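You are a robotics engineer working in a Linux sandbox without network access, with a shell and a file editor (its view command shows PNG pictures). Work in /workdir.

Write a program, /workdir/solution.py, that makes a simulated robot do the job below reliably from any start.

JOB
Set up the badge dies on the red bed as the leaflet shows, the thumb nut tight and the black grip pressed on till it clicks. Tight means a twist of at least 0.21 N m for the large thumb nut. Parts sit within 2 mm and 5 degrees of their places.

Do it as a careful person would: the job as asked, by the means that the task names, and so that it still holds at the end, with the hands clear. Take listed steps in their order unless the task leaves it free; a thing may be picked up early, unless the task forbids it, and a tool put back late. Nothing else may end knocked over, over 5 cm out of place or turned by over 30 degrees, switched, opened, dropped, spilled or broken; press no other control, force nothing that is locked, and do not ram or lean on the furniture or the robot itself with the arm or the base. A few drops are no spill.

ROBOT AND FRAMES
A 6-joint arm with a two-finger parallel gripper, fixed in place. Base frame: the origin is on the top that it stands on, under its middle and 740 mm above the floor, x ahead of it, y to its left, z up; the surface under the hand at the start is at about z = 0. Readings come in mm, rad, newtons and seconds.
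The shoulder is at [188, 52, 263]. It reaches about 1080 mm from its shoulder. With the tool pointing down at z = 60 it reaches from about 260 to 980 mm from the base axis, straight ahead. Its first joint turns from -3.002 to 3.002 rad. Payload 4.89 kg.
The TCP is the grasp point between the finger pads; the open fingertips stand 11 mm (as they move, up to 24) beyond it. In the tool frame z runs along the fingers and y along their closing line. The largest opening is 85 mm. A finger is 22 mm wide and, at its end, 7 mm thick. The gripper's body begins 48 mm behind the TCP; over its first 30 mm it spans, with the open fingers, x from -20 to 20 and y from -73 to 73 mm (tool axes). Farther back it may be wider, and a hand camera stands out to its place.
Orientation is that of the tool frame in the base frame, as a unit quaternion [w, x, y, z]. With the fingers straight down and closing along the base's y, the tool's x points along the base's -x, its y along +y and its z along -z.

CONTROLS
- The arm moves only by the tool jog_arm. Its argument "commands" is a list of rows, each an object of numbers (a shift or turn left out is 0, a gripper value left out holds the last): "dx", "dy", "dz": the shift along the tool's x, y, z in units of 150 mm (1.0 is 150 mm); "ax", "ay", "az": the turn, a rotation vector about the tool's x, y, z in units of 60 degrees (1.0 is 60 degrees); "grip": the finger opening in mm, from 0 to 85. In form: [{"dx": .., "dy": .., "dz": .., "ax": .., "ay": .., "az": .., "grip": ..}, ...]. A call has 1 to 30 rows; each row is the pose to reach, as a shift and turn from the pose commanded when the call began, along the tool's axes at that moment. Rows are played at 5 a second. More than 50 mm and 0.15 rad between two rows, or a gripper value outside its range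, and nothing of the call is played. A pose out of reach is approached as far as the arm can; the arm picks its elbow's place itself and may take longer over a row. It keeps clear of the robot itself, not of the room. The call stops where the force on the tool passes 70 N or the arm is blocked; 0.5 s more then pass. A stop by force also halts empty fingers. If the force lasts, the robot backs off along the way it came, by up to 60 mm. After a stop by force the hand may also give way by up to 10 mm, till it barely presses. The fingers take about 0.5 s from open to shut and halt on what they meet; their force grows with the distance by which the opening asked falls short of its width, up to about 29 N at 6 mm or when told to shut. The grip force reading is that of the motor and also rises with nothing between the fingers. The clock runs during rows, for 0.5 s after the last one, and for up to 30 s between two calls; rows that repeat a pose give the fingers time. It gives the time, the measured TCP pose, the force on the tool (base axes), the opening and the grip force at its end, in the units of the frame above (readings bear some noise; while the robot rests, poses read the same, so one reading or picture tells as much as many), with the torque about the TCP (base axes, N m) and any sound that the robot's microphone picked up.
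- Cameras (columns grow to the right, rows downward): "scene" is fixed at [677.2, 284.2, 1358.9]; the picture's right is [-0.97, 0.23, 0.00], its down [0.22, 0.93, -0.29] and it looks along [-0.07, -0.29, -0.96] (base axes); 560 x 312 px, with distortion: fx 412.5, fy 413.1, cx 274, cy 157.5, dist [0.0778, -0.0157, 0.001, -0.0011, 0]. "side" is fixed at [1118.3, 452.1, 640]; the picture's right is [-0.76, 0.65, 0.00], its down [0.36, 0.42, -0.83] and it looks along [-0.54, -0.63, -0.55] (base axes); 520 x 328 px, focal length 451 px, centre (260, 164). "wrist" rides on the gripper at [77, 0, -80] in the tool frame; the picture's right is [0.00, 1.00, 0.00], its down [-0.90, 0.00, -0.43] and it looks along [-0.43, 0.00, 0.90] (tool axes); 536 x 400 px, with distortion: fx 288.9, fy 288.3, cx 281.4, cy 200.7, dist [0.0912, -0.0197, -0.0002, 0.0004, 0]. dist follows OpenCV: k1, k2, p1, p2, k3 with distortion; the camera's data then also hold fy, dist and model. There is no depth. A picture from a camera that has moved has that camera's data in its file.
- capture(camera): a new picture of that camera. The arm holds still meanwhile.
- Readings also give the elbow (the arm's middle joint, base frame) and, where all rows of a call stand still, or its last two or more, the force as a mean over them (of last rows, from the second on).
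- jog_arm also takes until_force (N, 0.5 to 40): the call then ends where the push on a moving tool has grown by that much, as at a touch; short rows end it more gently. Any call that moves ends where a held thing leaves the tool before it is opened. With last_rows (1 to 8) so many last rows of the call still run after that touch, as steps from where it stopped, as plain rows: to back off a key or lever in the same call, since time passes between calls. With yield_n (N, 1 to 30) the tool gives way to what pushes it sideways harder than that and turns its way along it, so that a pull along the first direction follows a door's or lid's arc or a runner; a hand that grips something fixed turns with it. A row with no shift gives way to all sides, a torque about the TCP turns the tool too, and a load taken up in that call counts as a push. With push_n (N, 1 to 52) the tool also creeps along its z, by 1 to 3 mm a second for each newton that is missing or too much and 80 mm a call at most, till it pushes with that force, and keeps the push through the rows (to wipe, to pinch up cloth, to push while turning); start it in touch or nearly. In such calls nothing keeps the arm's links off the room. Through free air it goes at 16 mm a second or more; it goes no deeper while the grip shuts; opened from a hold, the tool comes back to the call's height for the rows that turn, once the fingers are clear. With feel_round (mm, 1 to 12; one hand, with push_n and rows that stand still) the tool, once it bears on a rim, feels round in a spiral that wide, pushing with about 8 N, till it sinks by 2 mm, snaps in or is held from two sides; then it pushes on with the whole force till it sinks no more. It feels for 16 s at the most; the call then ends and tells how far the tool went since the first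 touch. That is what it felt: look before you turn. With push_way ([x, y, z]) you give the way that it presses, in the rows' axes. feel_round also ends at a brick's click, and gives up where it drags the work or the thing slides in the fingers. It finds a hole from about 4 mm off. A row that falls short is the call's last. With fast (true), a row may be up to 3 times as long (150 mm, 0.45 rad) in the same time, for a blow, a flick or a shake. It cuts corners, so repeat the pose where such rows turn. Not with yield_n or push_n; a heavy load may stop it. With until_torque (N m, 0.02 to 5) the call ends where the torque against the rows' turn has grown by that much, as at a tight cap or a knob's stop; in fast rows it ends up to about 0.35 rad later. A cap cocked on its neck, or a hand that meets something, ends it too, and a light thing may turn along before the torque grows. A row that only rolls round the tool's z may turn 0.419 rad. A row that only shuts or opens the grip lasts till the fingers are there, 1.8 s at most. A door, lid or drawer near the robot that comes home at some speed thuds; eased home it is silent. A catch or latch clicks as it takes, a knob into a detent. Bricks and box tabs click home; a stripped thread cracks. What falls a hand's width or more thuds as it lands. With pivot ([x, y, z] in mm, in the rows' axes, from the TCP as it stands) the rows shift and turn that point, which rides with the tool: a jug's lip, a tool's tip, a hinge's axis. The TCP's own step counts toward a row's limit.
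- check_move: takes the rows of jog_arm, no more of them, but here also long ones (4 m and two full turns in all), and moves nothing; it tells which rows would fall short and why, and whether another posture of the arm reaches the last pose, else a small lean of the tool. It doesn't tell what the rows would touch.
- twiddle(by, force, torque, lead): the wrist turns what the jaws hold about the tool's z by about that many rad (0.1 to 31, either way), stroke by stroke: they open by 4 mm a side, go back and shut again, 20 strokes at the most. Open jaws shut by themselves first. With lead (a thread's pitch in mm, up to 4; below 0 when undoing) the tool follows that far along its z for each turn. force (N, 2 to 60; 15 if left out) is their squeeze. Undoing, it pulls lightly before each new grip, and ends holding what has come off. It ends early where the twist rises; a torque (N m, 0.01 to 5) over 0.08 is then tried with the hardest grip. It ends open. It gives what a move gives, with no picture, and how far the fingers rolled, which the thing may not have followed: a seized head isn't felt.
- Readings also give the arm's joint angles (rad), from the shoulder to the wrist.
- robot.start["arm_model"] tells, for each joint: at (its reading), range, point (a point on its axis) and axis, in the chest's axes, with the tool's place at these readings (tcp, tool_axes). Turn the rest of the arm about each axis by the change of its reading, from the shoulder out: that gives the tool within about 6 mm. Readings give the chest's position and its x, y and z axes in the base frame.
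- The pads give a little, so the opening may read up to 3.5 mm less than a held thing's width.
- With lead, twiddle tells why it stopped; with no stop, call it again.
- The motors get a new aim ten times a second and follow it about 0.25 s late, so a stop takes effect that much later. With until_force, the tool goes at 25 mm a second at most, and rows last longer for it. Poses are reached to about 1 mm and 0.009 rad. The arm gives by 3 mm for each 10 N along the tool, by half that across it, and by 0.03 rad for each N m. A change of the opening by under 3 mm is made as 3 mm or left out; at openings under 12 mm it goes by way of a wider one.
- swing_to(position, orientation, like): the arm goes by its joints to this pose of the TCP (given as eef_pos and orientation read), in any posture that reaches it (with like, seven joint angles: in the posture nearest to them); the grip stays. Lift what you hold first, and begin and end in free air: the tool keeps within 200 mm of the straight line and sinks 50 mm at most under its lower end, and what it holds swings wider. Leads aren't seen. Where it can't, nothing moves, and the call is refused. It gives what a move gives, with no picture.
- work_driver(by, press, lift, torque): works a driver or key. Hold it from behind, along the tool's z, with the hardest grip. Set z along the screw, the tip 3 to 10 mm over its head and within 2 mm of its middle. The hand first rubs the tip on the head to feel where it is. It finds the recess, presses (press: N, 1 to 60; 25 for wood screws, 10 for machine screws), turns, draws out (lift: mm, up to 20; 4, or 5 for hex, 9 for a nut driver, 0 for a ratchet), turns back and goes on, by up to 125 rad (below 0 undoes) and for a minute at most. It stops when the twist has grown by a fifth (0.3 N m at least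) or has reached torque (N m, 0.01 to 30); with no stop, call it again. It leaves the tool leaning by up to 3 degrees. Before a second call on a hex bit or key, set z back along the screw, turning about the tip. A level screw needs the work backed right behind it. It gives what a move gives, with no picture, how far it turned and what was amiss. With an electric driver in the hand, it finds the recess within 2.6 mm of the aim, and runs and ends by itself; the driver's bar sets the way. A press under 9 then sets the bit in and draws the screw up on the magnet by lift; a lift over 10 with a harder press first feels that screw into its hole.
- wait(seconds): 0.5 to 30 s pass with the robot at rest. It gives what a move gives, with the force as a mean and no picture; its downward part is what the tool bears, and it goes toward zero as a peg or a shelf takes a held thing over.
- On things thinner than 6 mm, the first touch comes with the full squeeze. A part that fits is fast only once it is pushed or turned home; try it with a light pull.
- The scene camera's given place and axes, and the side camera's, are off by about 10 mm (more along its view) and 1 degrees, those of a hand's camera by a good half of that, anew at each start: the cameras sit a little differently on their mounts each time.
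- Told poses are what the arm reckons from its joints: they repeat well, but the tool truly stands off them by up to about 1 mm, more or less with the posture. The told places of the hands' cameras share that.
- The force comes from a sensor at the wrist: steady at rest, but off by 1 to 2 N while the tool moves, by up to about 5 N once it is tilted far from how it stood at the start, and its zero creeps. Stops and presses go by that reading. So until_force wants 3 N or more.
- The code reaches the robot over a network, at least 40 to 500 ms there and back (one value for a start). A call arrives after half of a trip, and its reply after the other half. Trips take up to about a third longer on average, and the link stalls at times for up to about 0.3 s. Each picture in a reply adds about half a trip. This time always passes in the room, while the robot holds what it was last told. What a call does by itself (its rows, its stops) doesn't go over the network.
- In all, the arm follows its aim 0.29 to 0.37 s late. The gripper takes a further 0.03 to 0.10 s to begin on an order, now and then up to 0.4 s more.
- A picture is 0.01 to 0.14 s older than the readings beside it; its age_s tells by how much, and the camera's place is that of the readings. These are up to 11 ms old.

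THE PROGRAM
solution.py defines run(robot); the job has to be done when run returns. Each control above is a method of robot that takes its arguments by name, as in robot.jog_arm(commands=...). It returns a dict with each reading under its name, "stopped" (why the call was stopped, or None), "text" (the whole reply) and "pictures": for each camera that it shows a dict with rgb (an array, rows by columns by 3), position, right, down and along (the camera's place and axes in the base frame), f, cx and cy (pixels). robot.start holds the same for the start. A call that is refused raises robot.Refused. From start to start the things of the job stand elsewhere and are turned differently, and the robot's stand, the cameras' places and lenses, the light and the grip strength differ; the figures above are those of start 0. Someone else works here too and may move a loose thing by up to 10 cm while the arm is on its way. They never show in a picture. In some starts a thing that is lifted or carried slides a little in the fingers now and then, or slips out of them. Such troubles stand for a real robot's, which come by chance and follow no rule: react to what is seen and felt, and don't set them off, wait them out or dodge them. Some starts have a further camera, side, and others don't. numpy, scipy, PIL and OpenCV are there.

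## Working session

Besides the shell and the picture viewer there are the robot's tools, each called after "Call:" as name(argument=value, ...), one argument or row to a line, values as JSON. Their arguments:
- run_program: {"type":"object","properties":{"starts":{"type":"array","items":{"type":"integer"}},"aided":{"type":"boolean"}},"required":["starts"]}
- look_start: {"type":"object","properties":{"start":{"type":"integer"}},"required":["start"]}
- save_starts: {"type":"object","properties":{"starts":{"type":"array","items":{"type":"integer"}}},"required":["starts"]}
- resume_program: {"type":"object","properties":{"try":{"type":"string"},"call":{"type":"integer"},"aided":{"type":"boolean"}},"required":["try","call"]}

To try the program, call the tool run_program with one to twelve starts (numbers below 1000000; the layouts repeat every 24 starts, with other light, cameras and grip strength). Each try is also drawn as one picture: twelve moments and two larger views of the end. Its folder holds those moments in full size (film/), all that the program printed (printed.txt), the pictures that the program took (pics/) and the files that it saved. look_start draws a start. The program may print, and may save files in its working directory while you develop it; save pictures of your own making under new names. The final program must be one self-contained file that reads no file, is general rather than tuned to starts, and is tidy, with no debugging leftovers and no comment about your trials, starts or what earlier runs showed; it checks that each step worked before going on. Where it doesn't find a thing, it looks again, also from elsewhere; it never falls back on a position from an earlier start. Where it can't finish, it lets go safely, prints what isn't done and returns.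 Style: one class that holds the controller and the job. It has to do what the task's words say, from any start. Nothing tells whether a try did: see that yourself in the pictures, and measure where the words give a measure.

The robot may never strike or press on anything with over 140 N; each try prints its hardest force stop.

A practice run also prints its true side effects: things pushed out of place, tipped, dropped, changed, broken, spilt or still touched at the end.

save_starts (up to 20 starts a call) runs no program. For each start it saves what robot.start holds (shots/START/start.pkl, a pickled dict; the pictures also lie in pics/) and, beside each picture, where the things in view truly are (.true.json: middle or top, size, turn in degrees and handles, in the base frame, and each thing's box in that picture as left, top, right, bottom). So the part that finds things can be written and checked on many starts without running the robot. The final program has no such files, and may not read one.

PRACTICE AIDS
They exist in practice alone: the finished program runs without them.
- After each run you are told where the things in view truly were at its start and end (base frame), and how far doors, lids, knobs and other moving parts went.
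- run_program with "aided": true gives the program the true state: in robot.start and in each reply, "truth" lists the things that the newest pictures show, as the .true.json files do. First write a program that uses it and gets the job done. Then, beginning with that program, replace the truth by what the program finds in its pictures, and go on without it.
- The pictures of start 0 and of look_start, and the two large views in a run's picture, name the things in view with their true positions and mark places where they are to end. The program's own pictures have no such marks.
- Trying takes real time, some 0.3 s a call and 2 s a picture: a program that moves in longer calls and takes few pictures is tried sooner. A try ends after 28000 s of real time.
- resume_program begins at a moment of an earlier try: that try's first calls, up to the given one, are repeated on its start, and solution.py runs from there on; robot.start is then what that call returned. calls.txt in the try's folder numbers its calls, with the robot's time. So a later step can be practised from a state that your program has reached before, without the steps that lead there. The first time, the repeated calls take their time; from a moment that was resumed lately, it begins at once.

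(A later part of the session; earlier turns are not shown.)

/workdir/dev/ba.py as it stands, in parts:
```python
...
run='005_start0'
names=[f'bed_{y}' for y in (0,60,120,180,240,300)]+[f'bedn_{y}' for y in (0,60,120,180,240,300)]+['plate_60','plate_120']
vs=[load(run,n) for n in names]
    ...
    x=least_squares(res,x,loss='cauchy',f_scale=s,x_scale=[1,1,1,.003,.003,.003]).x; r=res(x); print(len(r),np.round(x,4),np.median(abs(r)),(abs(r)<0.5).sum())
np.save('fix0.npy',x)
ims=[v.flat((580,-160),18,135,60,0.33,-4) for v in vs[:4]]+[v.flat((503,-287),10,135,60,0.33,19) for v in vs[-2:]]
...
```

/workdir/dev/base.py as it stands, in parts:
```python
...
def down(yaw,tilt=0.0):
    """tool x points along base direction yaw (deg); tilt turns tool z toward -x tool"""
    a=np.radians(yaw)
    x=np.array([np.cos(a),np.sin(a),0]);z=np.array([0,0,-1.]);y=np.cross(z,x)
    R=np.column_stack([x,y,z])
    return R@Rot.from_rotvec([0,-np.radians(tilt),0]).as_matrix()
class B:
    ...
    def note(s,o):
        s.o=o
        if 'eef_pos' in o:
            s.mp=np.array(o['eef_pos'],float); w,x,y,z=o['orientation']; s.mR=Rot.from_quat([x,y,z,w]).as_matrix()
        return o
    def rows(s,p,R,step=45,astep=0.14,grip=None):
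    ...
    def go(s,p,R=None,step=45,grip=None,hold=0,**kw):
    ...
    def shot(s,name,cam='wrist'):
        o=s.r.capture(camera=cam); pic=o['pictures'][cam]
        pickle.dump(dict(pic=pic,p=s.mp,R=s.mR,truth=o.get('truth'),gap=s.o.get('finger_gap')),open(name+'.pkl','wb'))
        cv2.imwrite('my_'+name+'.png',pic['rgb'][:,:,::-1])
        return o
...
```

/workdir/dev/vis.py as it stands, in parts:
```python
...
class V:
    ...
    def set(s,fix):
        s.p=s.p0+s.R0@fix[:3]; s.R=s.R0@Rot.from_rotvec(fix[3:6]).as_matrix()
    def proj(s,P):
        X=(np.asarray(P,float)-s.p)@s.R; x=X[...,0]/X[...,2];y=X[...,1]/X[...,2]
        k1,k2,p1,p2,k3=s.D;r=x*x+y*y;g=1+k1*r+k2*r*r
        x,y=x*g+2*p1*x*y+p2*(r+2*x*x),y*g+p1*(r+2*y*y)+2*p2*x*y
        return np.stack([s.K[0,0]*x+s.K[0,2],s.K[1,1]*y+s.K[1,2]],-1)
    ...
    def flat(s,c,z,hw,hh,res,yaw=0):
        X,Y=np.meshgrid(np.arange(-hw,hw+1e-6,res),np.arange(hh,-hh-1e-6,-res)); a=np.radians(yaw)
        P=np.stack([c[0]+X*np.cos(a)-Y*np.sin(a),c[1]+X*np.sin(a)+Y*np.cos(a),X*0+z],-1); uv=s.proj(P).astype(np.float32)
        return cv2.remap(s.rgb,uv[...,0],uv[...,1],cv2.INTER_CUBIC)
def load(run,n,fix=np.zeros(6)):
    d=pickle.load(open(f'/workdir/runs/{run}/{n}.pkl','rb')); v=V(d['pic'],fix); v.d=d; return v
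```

View /workdir/dev/a.png

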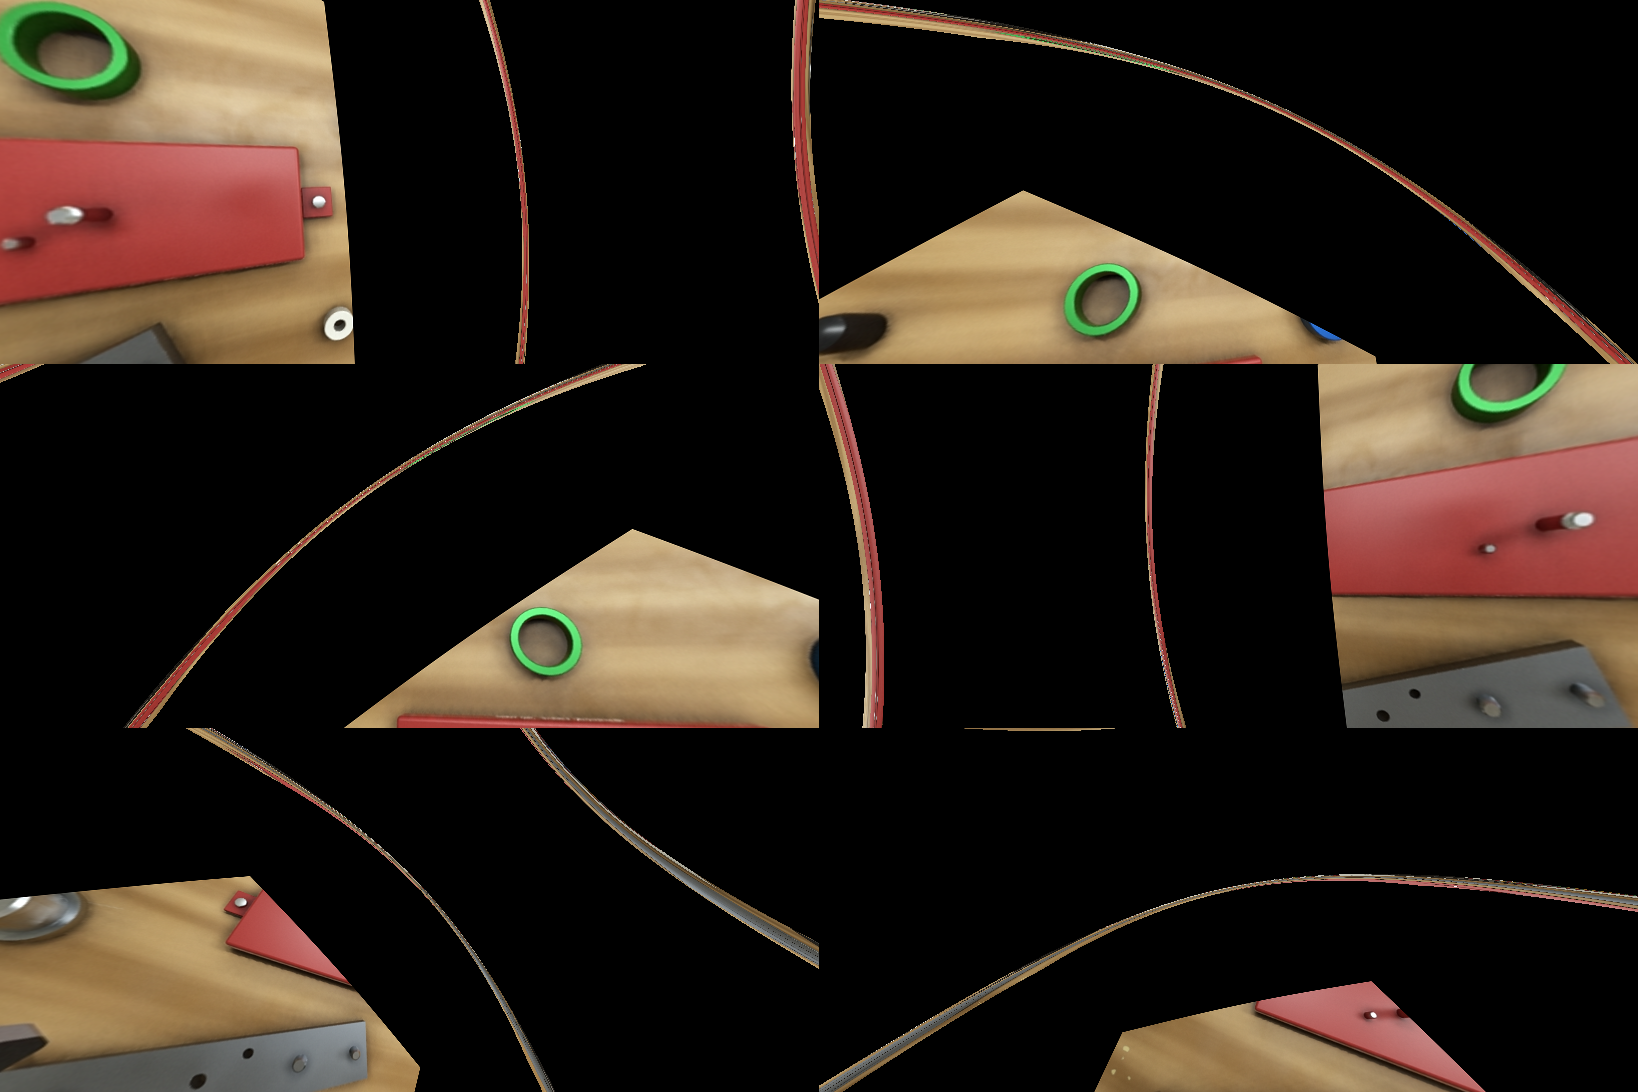

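```bash
cd /workdir/dev; cat > r.py <<'E'
from vis import *
run='005_start0'
vs=[load(run,n) for n in ['bed_0','bed_60','bed_180','bed_240','plate_60','plate_120']]
ims=[v.flat((580,-160),18,135,60,1/3,-4) for v in vs[:4]]+[v.flat((503,-287),10,135,60,1/3,19) for v in vs[-2:]]
for im in ims:
    for x in range(-120,121,20): cv2.line(im,(405+3*x,0),(405+3*x,8),(255,255,0))
cv2.imwrite('a.png',np.vstack([np.hstack(ims[r*2:r*2+2]) for r in range(3)])[:,:,::-1])
E
python3 r.py
```

```text
(no output)
```

View /workdir/dev/a.png

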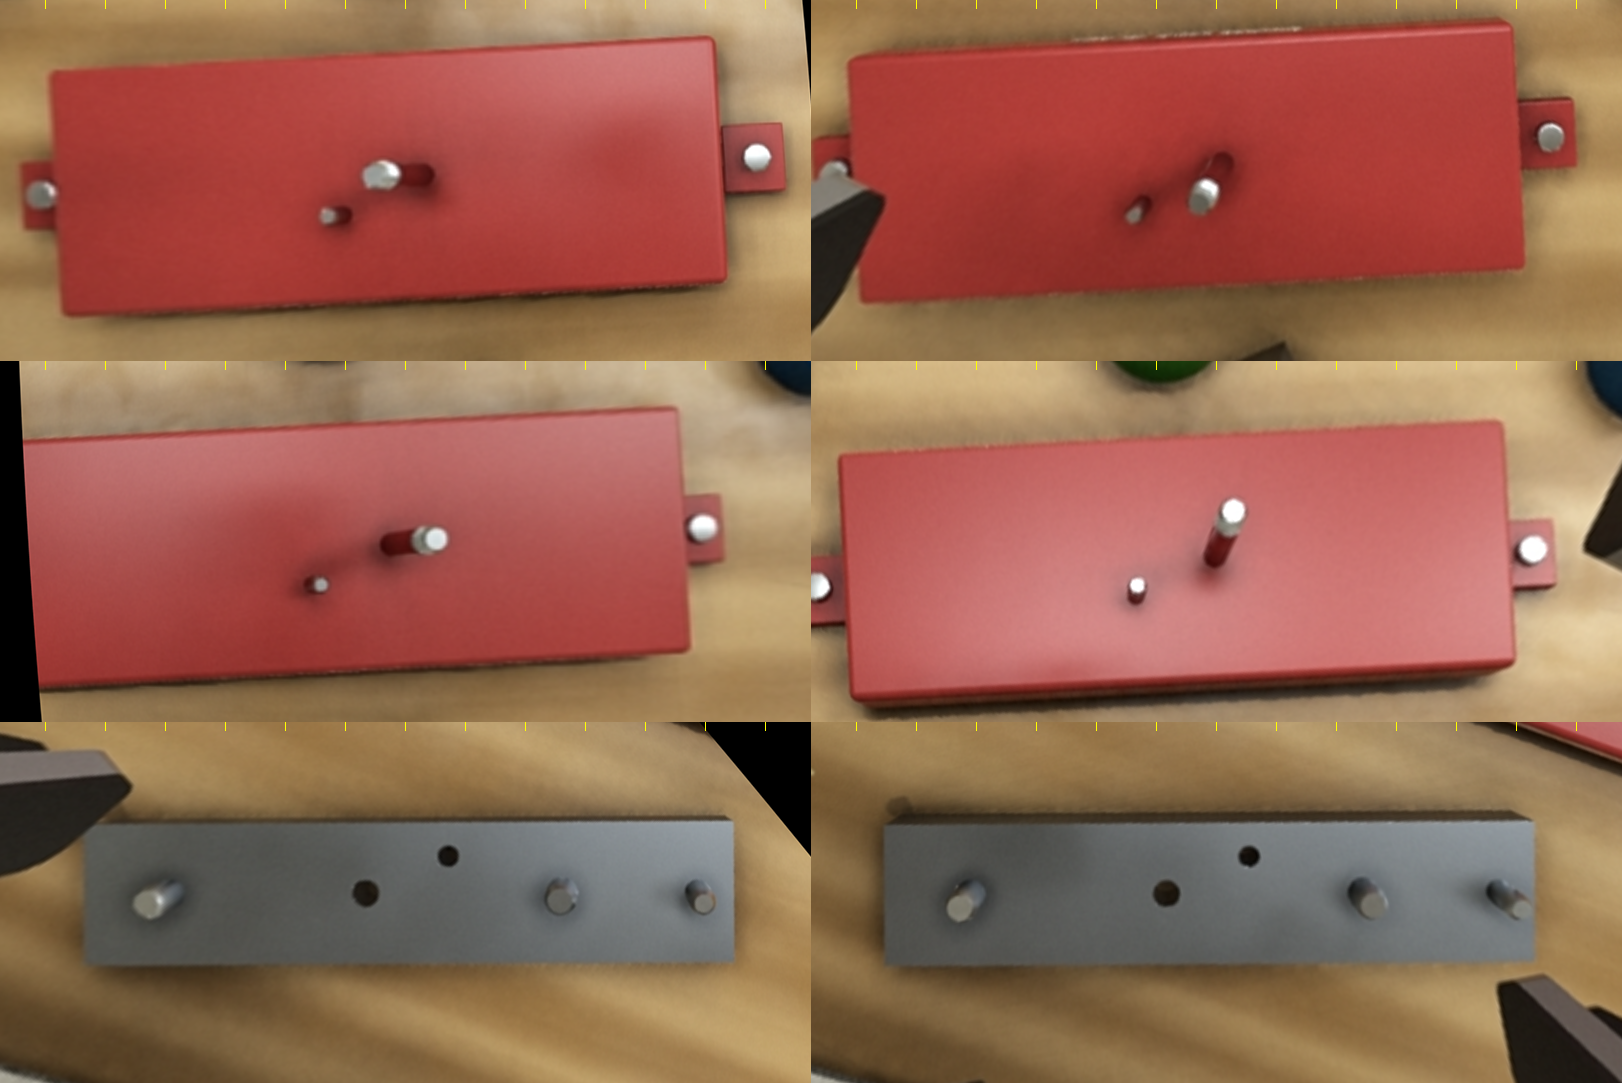

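```bash
cd /workdir/dev; cat >> vis.py <<'E'
def measure(v,P,T,reach,img=None,sign=0):
    uv=v.proj(P); t=v.proj(P+T*0.3)-uv; t/=np.linalg.norm(t,axis=1)[:,None]+1e-9; n=np.c_[t[:,1],-t[:,0]]
    s=np.arange(-reach-1,reach+1.01,0.25)
    img=v.rgb.astype(np.float32) if img is None else img
    prof=0
    for k in (-0.8,0,0.8):
        g=(uv[:,None]+s[None,:,None]*n[:,None]+k*t[:,None]).astype(np.float32)
        prof=prof+cv2.remap(img,g[...,0],g[...,1],cv2.INTER_CUBIC,borderMode=cv2.BORDER_REPLICATE).reshape(len(uv),len(s),-1)/3
    d=prof[:,4:]-prof[:,:-4]; s=s[2:-2]
    m=np.linalg.norm(d,axis=2) if not sign else np.maximum(sign*d[...,0],0)
    w=m*np.exp(-0.5*(s/reach)**2); w[:,[0,-1]]=0
    w[:,1:-1]*=(m[:,1:-1]>=m[:,2:])&(m[:,1:-1]>=m[:,:-2])
    k=np.clip(w.argmax(1),1,len(s)-2); i=np.arange(len(k)); a,b,c=m[i,k-1],m[i,k],m[i,k+1]
    off=s[k]+0.25*np.clip(0.5*(a-c)/(a-2*b+c-1e-9),-1,1)
    h,wd=v.rgb.shape[:2]
    ok=(w.max(1)>0)&(uv[:,0]>4)&(uv[:,0]<wd-5)&(uv[:,1]>4)&(uv[:,1]<h-5)&~((uv[:,1]>245)&((uv[:,0]<175)|(uv[:,0]>385)))
    return uv+off[:,None]*n,n,b*ok
def circ(c,r,z,n=40):
    a=np.linspace(0,2*np.pi,n,endpoint=False); return np.c_[c[0]+r*np.cos(a),c[1]+r*np.sin(a),a*0+z],np.c_[-np.sin(a),np.cos(a),a*0]
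def place(P,x,y,a):
    return P@Rot.from_rotvec([0,0,a]).as_matrix().T+[x,y,0]
def rect(L,W,z,step=4):
    u=np.linspace(-1,1,50)*(L/2-6); w=np.linspace(-1,1,16)*(W/2-6)
    P=np.vstack([np.c_[u,u*0-W/2],np.c_[w*0+L/2,w],np.c_[u,u*0+W/2],np.c_[w*0-L/2,w]])
    N=np.repeat([[0,-1,0],[1,0,0],[0,1,0],[-1,0,0]],[50,16,50,16],0)
    return np.c_[P,np.full(len(P),z)],N.astype(float)
E
cat > geo.py <<'E'
from vis import *
run='005_start0'
names=[f'bed_{y}' for y in (0,60,120,180,240,300)]+[f'bedn_{y}' for y in (0,60,120,180,240,300)]+['plate_60','plate_120','green_180','green_130']
vs=[load(run,n) for n in names]
p0=dict(tx=0,ty=0,tz=0,rx=0,ry=0,rz=0,bx=572,by=-157,ba=-0.02,L=220,W=80,H=18,px=503,py=-287,pa=np.radians(19),pt=10,PL=212,PW=46,h1=-14,h1y=0,h2=13.3,h2y=12,r1=4.4,r2=3.4,gx=571,gy=-66,gz=16,Ro=24,Ri=18)
keys=list(p0)
def model(p,v):
    out=[]
    r=2.0
    P,N=rect(p['L']-2*r,p['W']-2*r,p['H']-r); P=place(P,p['bx'],p['by'],p['ba']); N=place(N,0,0,p['ba']); T=np.cross([0,0,1],N)
    d=P-v.p; o=np.cross(T,d); o/=np.linalg.norm(o,axis=1)[:,None]; o*=np.sign((o*N).sum(1))[:,None]
    out.append((P+r*o,T,(d*N).sum(1)>0,'red'))
    P,N=rect(p['PL'],p['PW'],p['pt']); P=place(P,p['px'],p['py'],p['pa']); N=place(N,0,0,p['pa'])
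    out.append((P,np.cross([0,0,1],N),((P-v.p)*N).sum(1)>0,'rgb'))
    for c,rr in (((p['h1'],p['h1y']),p['r1']),((p['h2'],p['h2y']),p['r2'])):
        P,T=circ(c,rr,p['pt'],16); out.append((place(P,p['px'],p['py'],p['pa']),place(T,0,0,p['pa']),np.ones(16,bool),'rgb'))
    for rr,sg in ((p['Ro'],1),(p['Ri'],-1)):
        P,T=circ((p['gx'],p['gy']),rr,p['gz']); out.append((P,T,((P-v.p)*np.cross(T,[0,0,1])).sum(1)*sg>0,'rgb'))
    return out
def setup(x):
    p=dict(zip(keys,x))
    for v in vs: v.set(np.array(x[:6]))
    return p
x=np.array([p0[k] for k in keys],float); x0=x.copy()
for v in vs:
    f=v.rgb.astype(np.float32); v.red=(f[...,0]-1.5*f[...,1]+0.4*f[...,2])
for it,reach in enumerate((12,10,7,4,3,2,1.5,1.5)):
    p=setup(x); obs=[]
    for v in vs:
        o=[]
        for P,T,vis,kind in model(p,v):
            uv,n,s=measure(v,P,T,reach,v.red if kind=='red' else None)
            o.append((uv,n,(s>8)*vis*(np.linalg.norm(P-v.p,axis=1)<260)*(((P-v.p)@v.R[:,2])>0.65*np.linalg.norm(P-v.p,axis=1))))
        obs.append(o)
    sig=np.array([(0.3 if it<4 else 30) if k in('L','W','H','pt','PL','PW','h1','h1y','h2','h2y','r1','r2','gz','Ro','Ri') else 100 for k in keys]); sig[keys.index('gz')]=0.01
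    def res(x,split=False):
        p=setup(x); r=[[((v.proj(m[0])-uv)*n).sum(1)[w>0] for m,(uv,n,w) in zip(model(p,v),o)] for v,o in zip(vs,obs)]
        if split: return r
        return np.concatenate([q for a in r for q in a]+[(x-x0)/sig])
    x=least_squares(res,x,loss='cauchy',f_scale=reach/4,x_scale='jac',max_nfev=15).x
    r=res(x); print(reach,len(r),np.median(abs(r)).round(3))
print({k:round(float(a),4) for k,a in zip(keys,x)})
for n,r in zip(names,res(x,True)): print(n,[(len(q),float(np.median(abs(q)).round(2))) if len(q) else 0 for q in r])
np.save('fix0.npy',x[:6]); pickle.dump(dict(zip(keys,x)),open('geo0.pkl','wb'))
E
python3 geo.py
```

```text
12 1798 0.406
10 1904 0.206
7 1915 0.195
4 1907 0.186/workdir/dev/geo.py:39: RuntimeWarning: divide by zero encountered in divide
  return np.concatenate([q for a in r for q in a]+[(x-x0)/sig])
scipy/optimize/_numdiff.py:686: RuntimeWarning: invalid value encountered in subtract
  df = [f_eval - f0 for f_eval in f_evals]
Traceback (most recent call last):
  File "/workdir/dev/geo.py", line 40, in <module>
    x=least_squares(res,x,loss='cauchy',f_scale=reach/4,x_scale='jac',max_nfev=15).x
      ~~~~~~~~~~~~~^^^^^^^^^^^^^^^^^^^^^^^^^^^^^^^^^^^^^^^^^^^^^^^^^^^^^^^^^^^^^^^
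ValueError: Residuals are not finite in the initial point.
```

```bash
cd /workdir/dev; sed -i 's/else 100 for k in keys\])/else 100 for k in keys],float)/' geo.py; python3 geo.py
```

```text
12 1798 0.406
10 1904 0.206
7 1915 0.195
4 1907 0.186
3 1883 0.177
2 1846 0.172
1.5 1818 0.162
1.5 1814 0.166
{'tx': 1.2295, 'ty': 3.577, 'tz': 3.6624, 'rx': -0.0019, 'ry': -0.0003, 'rz': 0.0002, 'bx': 568.4498, 'by': -159.4027, 'ba': -0.0175, 'L': 224.395, 'W': 83.3657, 'H': 15.9204, 'px': 502.4642, 'py': -287.0988, 'pa': 0.3377, 'pt': 12.5466, 'PL': 211.8507, 'PW': 46.067, 'h1': -14.0437, 'h1y': 0.0881, 'h2': 12.9584, 'h2y': 12.0176, 'r1': 4.287, 'r2': 3.3701, 'gx': 570.7478, 'gy': -69.2415, 'gz': 16.0001, 'Ro': 21.0281, 'Ri': 20.8028}
bed_0 [(65, 0.13), (5, 0.16), 0, 0, (6, 0.43), (14, 0.5)]
bed_60 [(49, 0.23), 0, 0, 0, (19, 0.53), (12, 0.38)]
bed_120 [(59, 0.16), 0, 0, 0, (24, 0.49), (9, 0.54)]
bed_180 [(81, 0.34), (30, 0.36), (16, 0.24), (16, 0.33), (21, 0.47), (16, 0.45)]
bed_240 [(54, 0.14), (28, 0.15), 0, 0, 0, 0]
bed_300 [(45, 0.1), (56, 0.07), (7, 0.05), (16, 0.06), 0, 0]
bedn_0 [(92, 0.21), (18, 0.21), 0, 0, (19, 0.74), (14, 0.45)]
bedn_60 [(109, 0.08), (20, 0.25), 0, (16, 0.28), (17, 0.71), (14, 0.33)]
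bedn_120 [(64, 0.17), (9, 0.12), 0, (16, 0.08), (8, 0.7), (1, 0.04)]
bedn_180 [(98, 0.09), (39, 0.08), 0, (16, 0.14), (14, 0.71), (17, 0.57)]
bedn_240 [(62, 0.23), (24, 0.05), 0, 0, (9, 0.64), (12, 0.19)]
bedn_300 [(61, 0.13), (11, 0.1), 0, (16, 0.14), (18, 0.55), (12, 0.26)]
plate_60 [(12, 0.16), (81, 0.11), (16, 0.12), (16, 0.05), 0, 0]
plate_120 [0, (79, 0.1), (16, 0.1), (16, 0.11), 0, 0]
green_180 [0, 0, 0, 0, (24, 0.55), (4, 1.12)]
green_130 [(22, 0.24), 0, 0, 0, (15, 0.69), (10, 0.6)]
```

```bash
cd /workdir/dev; sed -i 's/tx=0,ty=0,tz=0,rx=0,ry=0,rz=0,bx=572,by=-157,ba=-0.02,L=220,W=80,H=18/tx=1.2,ty=3.5,tz=3.6,rx=-0.002,ry=0,rz=0,bx=568.4,by=-159.4,ba=-0.0175,L=224,W=84,H=16/; s/pt=10/pt=12/; s/enumerate((12,10,7,4,3,2,1.5,1.5))/enumerate((3,3,2,2,2,2,1.5,1.5))/' geo.py; python3 geo.py | tail -17
cat > r.py <<'E'
from vis import *
run='005_start0'; fix=np.load('fix0.npy'); g=pickle.load(open('geo0.pkl','rb'))
def side(v,c,r,z0,z1,res):
    d=np.array(c)-v.p[:2]; d/=np.linalg.norm(d); e=np.array([d[1],-d[0]])
    U,Z=np.meshgrid(np.arange(-r,r+1e-6,res),np.arange(z1,z0-1e-6,-res))
    uv=v.proj(np.stack([c[0]+U*e[0],c[1]+U*e[1],Z],-1)).astype(np.float32)
    im=cv2.remap(v.rgb,uv[...,0],uv[...,1],cv2.INTER_CUBIC)
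    for z in range(int(z0),int(z1),2):
        y=int((z1-z)/res); cv2.line(im,(0,y),(14 if z%10==0 else 6,y),(255,255,0))
        if z%10==0: cv2.putText(im,str(z),(16,y+4),0,0.4,(255,255,0))
    for u in range(-int(r)//2*2,int(r),2): x=int((u+r)/res); cv2.line(im,(x,0),(x,14 if u%10==0 else 6),(255,255,0))
    return im
def tri(vs,guess,rad):
    pts=[]
    for v in vs:
        uv=v.proj(guess); 
        for it in range(3):
            R=rad*v.K[0,0]/np.linalg.norm(guess-v.p); y,x=np.mgrid[:400,:536]; m=(x-uv[0])**2+(y-uv[1])**2<R*R
            w=v.rgb[...,1].astype(float)*m; w=np.clip(w-0.6*w.max(),0,None); uv=np.array([(w*x).sum(),(w*y).sum()])/w.sum()
        pts.append(uv)
    o=least_squares(lambda P:np.concatenate([v.proj(P)-u for v,u in zip(vs,pts)]),guess,loss='soft_l1',f_scale=0.3); return o.x,np.abs(o.fun).mean()
vs=[load(run,f'{k}_{y}',fix) for k in('bed','bedn') for y in (0,60,120,180,240,300)]
B=lambda P:place(np.array(P,float),g['bx'],g['by'],g['ba']); iB=lambda P:place(P-[g['bx'],g['by'],0],0,0,-g['ba'])
for gs,r in (([14,0,48],6),([-13,-12,26],4.5)):
    P,e=tri(vs,B(gs),r); print(iB(P).round(2),e)
Pl=lambda P:place(np.array(P,float),g['px'],g['py'],g['pa'])
ims=[side(load(run,'stud_b',fix),B([14,0,0])[:2],14,10,56,.12),side(load(run,'stud_a',fix),B([14,0,0])[:2],14,10,56,.12),side(load(run,'stud_a',fix),B([-13,-12,0])[:2],14,10,56,.12)]
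v=load(run,'green_130',fix)
ims+=[side(load(run,'flat_130',fix),Pl([-80,0,0])[:2],14,-6,40,.12),side(load(run,'stud_a',fix),Pl([52,0,0])[:2],14,-6,40,.12),side(load(run,'stud_a',fix),Pl([95,0,0])[:2],14,-6,40,.12)]
r1=np.hstack(ims)
r2=np.hstack([side(load(run,'stud_b',fix),(832,-364),28,-6,40,.12),side(load(run,'cupped_130',fix),(832,-364),28,-6,40,.12),side(load(run,'plate_130',fix),(431,-69),28,-6,40,.12)])
w=min(r1.shape[1],r2.shape[1]); cv2.imwrite('a.png',np.vstack([r1[:,:w],r2[:,:w]])[:,:,::-1])
E
python3 r.py
```

```text
{'tx': 1.2862, 'ty': 3.364, 'tz': 3.8621, 'rx': -0.0024, 'ry': -0.0006, 'rz': 0.0005, 'bx': 568.477, 'by': -159.3882, 'ba': -0.0178, 'L': 224.371, 'W': 83.3749, 'H': 15.6935, 'px': 502.4347, 'py': -287.0635, 'pa': 0.3376, 'pt': 12.353, 'PL': 211.8078, 'PW': 46.0684, 'h1': -14.0103, 'h1y': 0.082, 'h2': 12.9687, 'h2y': 12.0136, 'r1': 4.2906, 'r2': 3.3705, 'gx': 571.2786, 'gy': -66.5678, 'gz': 16.0005, 'Ro': 23.4459, 'Ri': 18.3621}
bed_0 [(65, 0.13), (5, 0.08), 0, 0, (4, 0.98), (18, 0.11)]
bed_60 [(49, 0.21), 0, 0, 0, (25, 0.22), (16, 0.07)]
bed_120 [(59, 0.18), 0, 0, 0, (29, 0.21), (13, 0.26)]
bed_180 [(81, 0.32), (30, 0.31), (16, 0.26), (16, 0.35), (22, 0.27), (18, 0.3)]
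bed_240 [(54, 0.17), (28, 0.14), 0, 0, 0, 0]
bed_300 [(45, 0.11), (56, 0.07), (7, 0.02), (16, 0.07), 0, 0]
bedn_0 [(92, 0.22), (18, 0.21), 0, 0, (22, 0.13), (18, 0.14)]
bedn_60 [(109, 0.13), (20, 0.23), 0, (16, 0.3), (17, 0.26), (17, 0.15)]
bedn_120 [(64, 0.21), (9, 0.12), 0, (16, 0.09), (12, 0.09), (1, 0.26)]
bedn_180 [(98, 0.09), (39, 0.07), 0, (16, 0.09), (23, 0.45), (17, 0.06)]
bedn_240 [(62, 0.2), (24, 0.07), 0, 0, (11, 0.18), (13, 0.1)]
bedn_300 [(61, 0.18), (11, 0.14), 0, (16, 0.22), (23, 0.28), (19, 0.23)]
plate_60 [(12, 0.09), (81, 0.1), (16, 0.12), (16, 0.07), 0, 0]
plate_120 [0, (79, 0.09), (16, 0.08), (16, 0.1), 0, 0]
green_180 [0, 0, 0, 0, (32, 0.24), (11, 0.07)]
green_130 [(22, 0.29), 0, 0, 0, (23, 0.21), (18, 0.16)]
[13.71  1.7  40.73] 1.238117430758842
[-14.6  -11.99  24.75] 0.22424646021096883
```

View /workdir/dev/a.png

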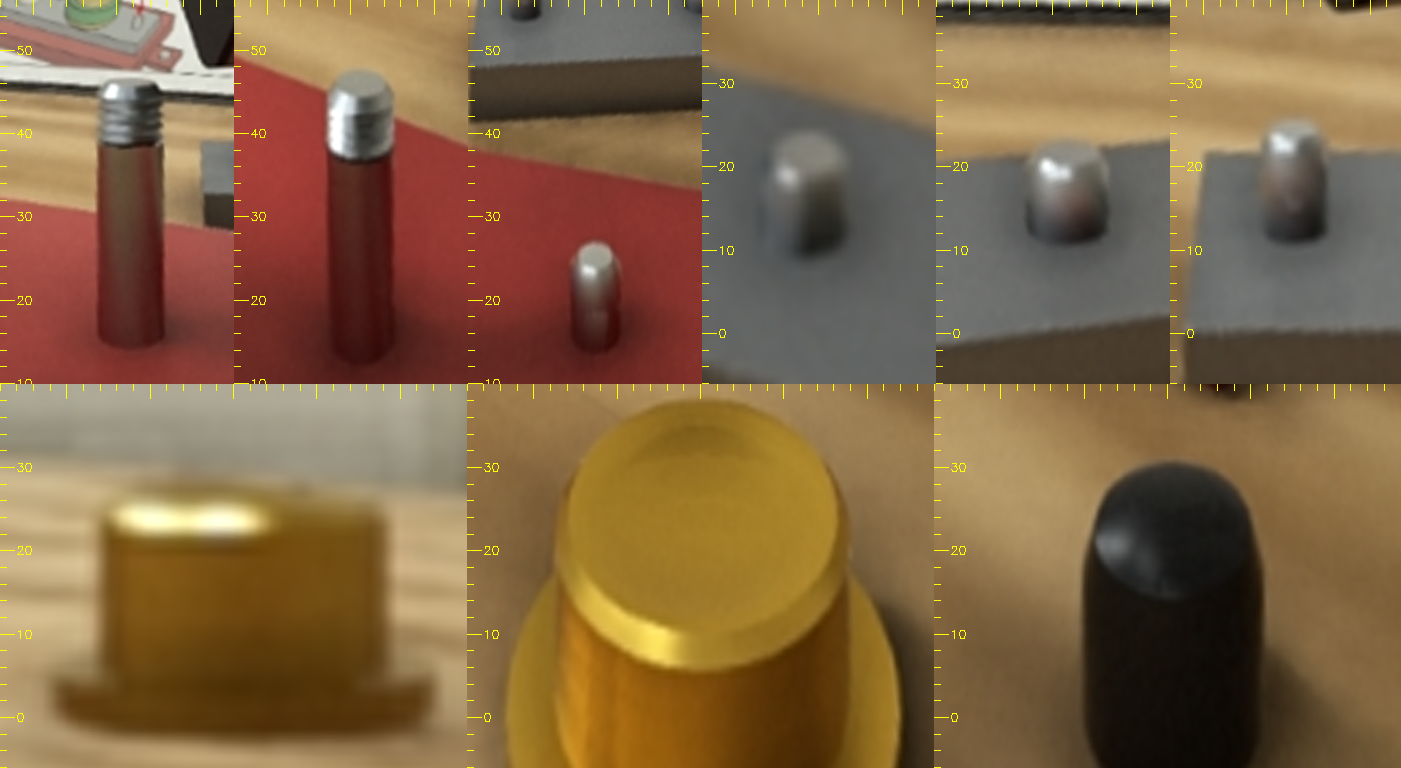

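```bash
cd /workdir; cat >> dev/base.py <<'E'
    def exact(s,p,R=None,n=3,tag=''):
        R=s.R if R is None else R; p=np.array(p,float)
        s.go(p,R,hold=1)
        for i in range(n+1):
            e=p-s.mp; er=Rot.from_matrix(R@s.mR.T)
            print('  exact',tag,i,e.round(2),er.as_rotvec().round(4))
            if i==n or (np.abs(e[:2]).max()<0.2 and np.abs(e[2])<0.5 and er.magnitude()<0.004): break
            s.go(s.p+e,er.as_matrix()@s.R,hold=1)
    def turnto(s,p,y0,y1):
        n=int(abs(y1-y0)//120)+1; p0=s.p.copy()
        for i in range(1,n+1): s.go(p0+(np.array(p)-p0)*i/n,down(y0+(y1-y0)*i/n))
    def grip(s,g):
        o=s.note(s.r.jog_arm(commands=[dict(grip=g)])); s.say('grip'); return o
    def say(s,t):
        o=s.o; extra=[l for l in o['text'].split('\n') if l.split(':')[0] not in('time','eef_pos','orientation','contact_force','ft_torque','finger_gap','grasp_force','joint angles','elbow','chest position','chest axes') and not l.startswith('joints allow')]
        print(t,o['time'],o['eef_pos'],'F',o['contact_force'],'T',o['ft_torque'],'gap',o['finger_gap'],o['grasp_force'],extra)
    def touch(s,dz,f,step=4):
        o=s.note(s.r.jog_arm(commands=s.rows(s.p-[0,0,dz],s.R,step),until_force=f)); s.say('touch')
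        if o['stopped']: s.p[2]=s.mp[2]
        else: s.p[2]-=dz
E
cat dev/base.py > solution.py; cat >> solution.py <<'E'
def run(robot):
    b=B(robot)
    b.go([450,-200,330]); b.turnto([502,-250,150],180,19.35)
    b.go([502.4,-287.1,60],grip=62)
    b.exact([502.4,-287.1,25],tag='pick'); b.shot('p_open')
    b.grip(0); b.shot('p_shut')
    b.go(b.p+[0,0,60],hold=3); b.say('lift'); b.shot('p_lift')
    a=180-1.02; ex=np.array([np.cos(np.radians(a)),np.sin(np.radians(a)),0]); S=np.array([580.9,-159.6,0])
    b.turnto(S+14*ex+[0,0,85],19.35,a)
    b.exact(S+14*ex+[0,0,75],tag='over'); b.shot('p_over')
    b.touch(36,8); b.shot('p_down')
    print([t for t in b.o.get('truth',[]) if t['name']=='die plate'], b.o.keys())
    b.grip(62); b.go(b.p+[0,0,70]); o=b.shot('p_done'); print([t for t in o['truth'] if t['name']=='die plate'])
    b.go([701,-260,70],grip=36); b.exact([701,-260,26.5],tag='pick'); b.shot('c_open'); b.grip(0); b.shot('c_shut')
    b.go(b.p+[0,0,60],hold=3); b.say('lift')
    b.go(S+[0,0,86]); b.exact(S+[0,0,77],tag='over'); b.shot('c_over'); b.touch(25,8); b.shot('c_down')
    b.grip(36); b.go(b.p+[0,0,50]); o=b.shot('c_done'); print([t for t in o['truth'] if t['name']=='nylon collar'])
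    b.go([836,-31,70],grip=44); b.exact([836,-31,27],tag='pick'); b.shot('n_open'); b.grip(0); b.shot('n_shut')
    b.go(b.p+[0,0,60],hold=3); b.say('lift')
    b.go(S+[0,0,86]); b.exact(S+[0,0,77],tag='over'); b.shot('n_over'); b.touch(15,5); o=b.shot('n_down')
    print([t for t in o['truth'] if t['name']=='large thumb nut'])
E
```

```text
(no output)
```

Call:
run_program(
  starts=[0],
  aided=true,
)

```text
start 0: the program ran to its end; ended at 97 s after 62 calls; force stops 0; side effects: die nut is still touched; picture: runs/006_start0/film.png
truly, at the start (base frame, mm): die plate middle [503.0, -287.0, 12.0], turned 19.0 degrees; nylon collar middle [701.0, -260.0, 6.0], turned 95.0 degrees; flat die middle [337.0, -214.0, 13.0], turned 134.0 degrees; blue die ring middle [745.0, -93.0, 8.0], turned -92.0 degrees; cupped die middle [832.0, -364.0, 13.0], turned -19.0 degrees; green die ring middle [571.0, -66.0, 8.0], turned 117.0 degrees; large thumb nut middle [836.0, -31.0, 8.0], turned -16.0 degrees; plate grip middle [431.0, -69.0, 13.0], turned 178.0 degrees; leaflet middle [547.0, -479.0, 133.0], turned -177.0 degrees; bead tube middle [12.0, -390.0, 37.0], turned 162.0 degrees
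truly, at the end (base frame, mm): die plate middle [567.0, -159.0, 28.0], turned 179.0 degrees; nylon collar middle [670.0, -314.0, 6.0], turned 92.0 degrees; flat die middle [337.0, -214.0, 13.0], turned 134.0 degrees; blue die ring middle [745.0, -93.0, 8.0], turned -92.0 degrees; cupped die middle [832.0, -364.0, 13.0], turned -19.0 degrees; green die ring middle [571.0, -66.0, 8.0], turned 117.0 degrees; large thumb nut middle [581.0, -159.0, 53.0], turned -16.0 degrees; plate grip middle [431.0, -69.0, 13.0], turned 178.0 degrees; leaflet middle [547.0, -479.0, 133.0], turned -177.0 degrees
F [0.1, -1.0, 1.2] T [0.13, 0.0, 0.02] gap 61.6 0.0 ['mean force: [0.22, -0.48, 1.38]']
[{'name': 'die plate', 'centre': [567.0, -159.0, 28.0], 'size': [212.0, 46.0, 24.0], 'yaw': 179.0, 'tilt': 0, 'foot_top_z': [16.0, 40.0]}]
  exact pick 0 [-0.5 -0.1 -0.5] [ 0.      0.     -0.0032]
  exact pick 1 [ 0.  -0.2  0.1] [ 0.     -0.      0.0048]
  exact pick 2 [0.1 0.3 0.2] [ 0.      0.     -0.0032]
  exact pick 3 [0.  0.3 0.2] [ 0.     -0.      0.0048]
grip 53.2 [700.8, -260.5, 27.5] F [0.5, 0.0, 0.1] T [0.0, 0.06, 0.0] gap 0.0 23.6 ['mean force: [0.6, -0.03, 0.04]']
lift 55.9 [700.6, -260.2, 86.6] F [0.3, 0.1, -0.6] T [-0.01, 0.03, -0.02] gap 0.0 23.6 ['mean force: [-0.18, 0.48, -0.41]']
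  exact over 0 [-0.5  0.4 -0.5] [ 0.     -0.      0.0031]
  exact over 1 [0.2 0.2 0.1] [ 0.     -0.     -0.0049]
  exact over 2 [ 0.1 -0.9  0.1] [ 0.     -0.      0.0031]
  exact over 3 [0.2 0.1 0.2] [ 0.     -0.      0.0031]
touch 66.5 [580.7, -159.5, 70.1] F [-0.2, -0.3, 1.2] T [0.03, -0.08, 0.02] gap 0.0 23.0 ["stopped in row 5: the force on the tool changed by as much as was asked; the commanded pose now lies on the row's line, as far along as the tool got"]
grip 68.7 [580.7, -159.5, 70.0] F [0.2, 0.1, 0.6] T [0.0, 0.01, 0.01] gap 36.0 0.0 ['mean force: [-0.1, 0.12, 0.85]']
[{'name': 'nylon collar', 'centre': [670.0, -314.0, 6.0], 'size': [22.0, 22.0, 11.0], 'yaw': 92.0, 'tilt': 0, 'foot_top_z': [0.0, 11.0]}]
  exact pick 0 [-0.3  0.   0.1] [ 0.0002 -0.     -0.0015]
  exact pick 1 [-0.3  0.  -0.1] [ 0.0002 -0.     -0.0015]
  exact pick 2 [-0.3  0.  -0.1] [ 0.0002 -0.     -0.0015]
  exact pick 3 [ 0.7 -0.2  0.1] [ 0.0002 -0.     -0.0015]
grip 82.4 [835.3, -30.7, 26.8] F [0.9, -0.3, 1.0] T [0.04, 0.11, 0.01] gap 28.8 29.0 ['mean force: [0.8, 0.18, 0.85]']
lift 85.1 [835.5, -30.6, 86.7] F [0.8, 0.0, -0.8] T [0.01, 0.11, 0.0] gap 28.8 28.7 ['mean force: [0.25, 0.07, -0.59]']
  exact over 0 [-0.1 -0.3  0.6] [ 0.0006 -0.0002 -0.0018]
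  exact over 1 [-0.2 -0.4 -0.4] [ 0.0006 -0.0002 -0.0018]
  exact over 2 [ 0.1  0.5 -0.1] [ 0.0006 -0.0002 -0.0018]
  exact over 3 [0.1 0.5 0.2] [ 0.0006 -0.0002  0.0082]
touch 95.9 [580.9, -159.5, 72.3] F [0.3, 0.0, 2.1] T [0.02, 0.06, 0.02] gap 28.8 28.9 ["stopped in row 3: the force on the tool changed by as much as was asked; the commanded pose now lies on the row's line, as far along as the tool got"]
[{'name': 'large thumb nut', 'centre': [581.0, -159.0, 53.0], 'size': [30.0, 30.0, 15.0], 'yaw': -16.0, 'tilt': 0, 'foot_top_z': [45.0, 60.0]}]
```

```bash
cd /workdir; head -22 runs/006_start0/printed.txt | cut -c1-220; cd runs/006_start0;  python3 -c "
import cv2,numpy as np
f=lambda n:cv2.imread(f'my_{n}.png')
ims=[f(n) for n in ['p_shut','p_over','p_done','n_shut','n_over','c_down']]
cv2.imwrite('/workdir/dev/a.png',np.vstack([np.hstack(ims[r*3:r*3+3]) for r in range(2)]))
"
```

```text
  exact pick 0 [-0.8 -0.4 -0.2] [-0.0043  0.0013  0.0002]
  exact pick 1 [ 0.5  0.2 -0.5] [ 0.0062 -0.001   0.0002]
  exact pick 2 [-0.5  0.6  0.4] [-0.0043  0.0013  0.0002]
  exact pick 3 [ 0.3 -0.7  0.6] [ 0.0062 -0.001   0.0002]
grip 19.1 [502.1, -286.4, 24.4] F [0.4, 0.2, 1.0] T [0.12, 0.03, -0.03] gap 46.1 29.4 ['mean force: [0.46, 0.25, 0.74]']
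lift 21.9 [501.7, -286.2, 84.8] F [0.4, 0.6, -4.1] T [-0.07, 0.05, -0.01] gap 46.1 29.0 ['mean force: [-0.05, 0.44, -3.52]']
  exact over 0 [ 0.1  -0.15 -0.1 ] [-0.     -0.002  -0.0038]
  exact over 1 [-0.7   0.05  0.1 ] [-0.     -0.002   0.0062]
  exact over 2 [-0.1  -0.05 -0.1 ] [ 0.0021  0.006  -0.0038]
  exact over 3 [ 0.   -0.25  0.1 ] [-0.     -0.002  -0.0038]
touch 38.4 [567.0, -159.4, 40.6] F [0.3, 0.0, 2.4] T [0.18, 0.31, -0.05] gap 46.1 29.6 []
[{'name': 'die plate', 'centre': [567.0, -159.0, 28.0], 'size': [212.0, 46.0, 24.0], 'yaw': 179.0, 'tilt': 0, 'foot_top_z': [16.0, 40.0]}] dict_keys(['stopped', 'text', 'time', 'eef_pos', 'orientation', 'contact_force', 
grip 40.6 [567.0, -159.0, 39.3] F [0.1, -1.0, 1.2] T [0.13, 0.0, 0.02] gap 61.6 0.0 ['mean force: [0.22, -0.48, 1.38]']
[{'name': 'die plate', 'centre': [567.0, -159.0, 28.0], 'size': [212.0, 46.0, 24.0], 'yaw': 179.0, 'tilt': 0, 'foot_top_z': [16.0, 40.0]}]
  exact pick 0 [-0.5 -0.1 -0.5] [ 0.      0.     -0.0032]
  exact pick 1 [ 0.  -0.2  0.1] [ 0.     -0.      0.0048]
  exact pick 2 [0.1 0.3 0.2] [ 0.      0.     -0.0032]
  exact pick 3 [0.  0.3 0.2] [ 0.     -0.      0.0048]
grip 53.2 [700.8, -260.5, 27.5] F [0.5, 0.0, 0.1] T [0.0, 0.06, 0.0] gap 0.0 23.6 ['mean force: [0.6, -0.03, 0.04]']
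lift 55.9 [700.6, -260.2, 86.6] F [0.3, 0.1, -0.6] T [-0.01, 0.03, -0.02] gap 0.0 23.6 ['mean force: [-0.18, 0.48, -0.41]']
  exact over 0 [-0.5  0.4 -0.5] [ 0.     -0.      0.0031]
  exact over 1 [0.2 0.2 0.1] [ 0.     -0.     -0.0049]
```

View /workdir/dev/a.png

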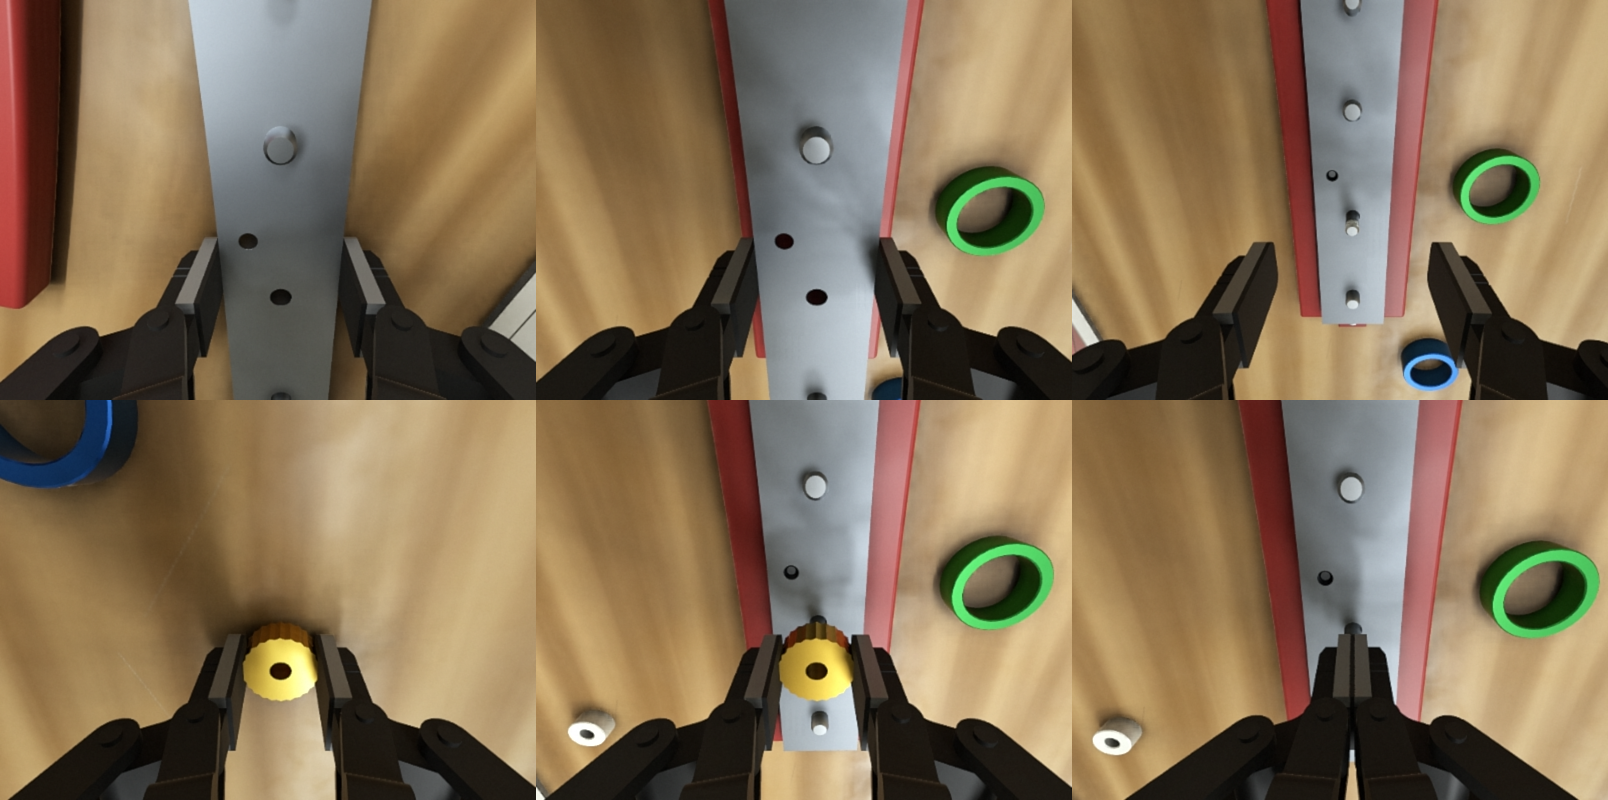

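```bash
cd /workdir; grep -n "" runs/006_start0/calls.txt | sed -n 20,30p | tr '\n' ';'; cat dev/base.py > solution.py; cat >> solution.py <<'E'
def run(robot):
    b=B(robot)
    b.R=down(179); 
    b.go(b.p+[0,0,20])
    for ax in range(3):
        out=[]
        for i in range(10):
            d=np.zeros(3); d[ax]=0.25
            b.go(b.p+d,hold=1); out.append(b.mp.tolist())
        print(out)
    for ax in (0,2):
        out=[]
        for i in range(8):
            d=np.zeros(3); d[ax]=0.003
            b.go(b.p,Rot.from_rotvec(d).as_matrix()@b.R,hold=1); out.append(Rot.from_matrix(b.mR@down(180).T).as_rotvec().round(3).tolist())
        print(out)
    out=[]
    for i in range(4):
        b.go(b.p,hold=1); out.append(b.mp.tolist())
    print(out)
    out=[]
    for i in range(6):
        b.go(b.p+[0,0,10*(-1)**i],hold=1); out.append(b.mp.tolist())
    print(out)
E
```

```text
20:20 35.3 s capture;21:21 38.4 s jog_arm;22:22 38.9 s capture;23:23 40.6 s jog_arm;24:24 42.1 s jog_arm;25:25 42.5 s capture;26:26 44.6 s jog_arm;27:27 46.1 s jog_arm;28:28 47.6 s jog_arm;29:29 49.1 s jog_arm;30:30 50.6 s jog_arm;
```

Call:
resume_program(
  try="006_start0",
  call=25,
  aided=true,
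)

```text
start 0: the program ran to its end; ended at 129 s after 57 calls; force stops 0; side effects: none; picture: runs/007_start0/film.png
truly, at the start (base frame, mm): die plate middle [503.0, -287.0, 12.0], turned 19.0 degrees; nylon collar middle [701.0, -260.0, 6.0], turned 95.0 degrees; flat die middle [337.0, -214.0, 13.0], turned 134.0 degrees; blue die ring middle [745.0, -93.0, 8.0], turned -92.0 degrees; cupped die middle [832.0, -364.0, 13.0], turned -19.0 degrees; green die ring middle [571.0, -66.0, 8.0], turned 117.0 degrees; large thumb nut middle [836.0, -31.0, 8.0], turned -16.0 degrees; plate grip middle [431.0, -69.0, 13.0], turned 178.0 degrees; leaflet middle [547.0, -479.0, 133.0], turned -177.0 degrees; bead tube middle [12.0, -390.0, 37.0], turned 162.0 degrees
truly, at the end (base frame, mm): die plate middle [567.0, -159.0, 28.0], turned 179.0 degrees; nylon collar middle [701.0, -260.0, 6.0], turned 95.0 degrees; flat die middle [337.0, -214.0, 13.0], turned 134.0 degrees; blue die ring middle [745.0, -93.0, 8.0], turned -92.0 degrees; cupped die middle [832.0, -364.0, 13.0], turned -19.0 degrees; green die ring middle [571.0, -66.0, 8.0], turned 117.0 degrees; large thumb nut middle [836.0, -31.0, 8.0], turned -16.0 degrees; plate grip middle [431.0, -69.0, 13.0], turned 178.0 degrees; leaflet middle [547.0, -479.0, 133.0], turned -177.0 degrees
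[[566.9, -159.1, 129.4], [566.9, -159.1, 129.5], [566.8, -159.1, 129.5], [566.8, -159.1, 129.5], [567.6, -159.4, 129.2], [567.6, -159.4, 129.3], [567.6, -159.4, 129.3], [567.6, -159.4, 129.3], [568.5, -159.6, 129.2], [568.5, -159.6, 129.2]]
[[568.5, -159.6, 129.2], [568.5, -159.6, 129.2], [568.8, -158.6, 129.3], [568.8, -158.6, 129.3], [568.8, -158.6, 129.3], [568.8, -158.6, 129.3], [568.8, -158.6, 129.3], [569.1, -157.6, 129.4], [569.1, -157.7, 129.4], [569.1, -157.6, 129.4]]
[[569.1, -157.6, 129.4], [569.1, -157.7, 129.4], [568.9, -157.9, 130.3], [569.0, -157.9, 130.2], [569.0, -157.9, 130.2], [568.9, -157.9, 130.2], [569.0, -157.9, 130.2], [568.9, -157.7, 131.2], [569.0, -157.7, 131.2], [568.9, -157.7, 131.2]]
[[0.002, 0.002, -0.016], [0.01, -0.0, -0.016], [0.01, -0.0, -0.016], [0.01, -0.0, -0.016], [0.02, -0.002, -0.016], [0.02, -0.002, -0.016], [0.02, -0.002, -0.016], [0.026, 0.002, -0.016]]
[[0.024, 0.002, -0.016], [0.024, 0.002, -0.016], [0.024, 0.002, -0.016], [0.024, 0.002, -0.006], [0.024, 0.002, -0.006], [0.024, 0.002, -0.006], [0.024, 0.002, 0.002], [0.024, 0.002, 0.002]]
[[568.1, -158.0, 131.0], [568.1, -158.0, 131.0], [568.1, -158.0, 131.0], [568.1, -158.0, 131.0]]
[[568.2, -157.8, 141.3], [568.4, -157.2, 131.2], [568.4, -157.1, 141.0], [568.7, -157.2, 131.6], [568.4, -157.1, 141.1], [568.5, -157.2, 131.4]]
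```

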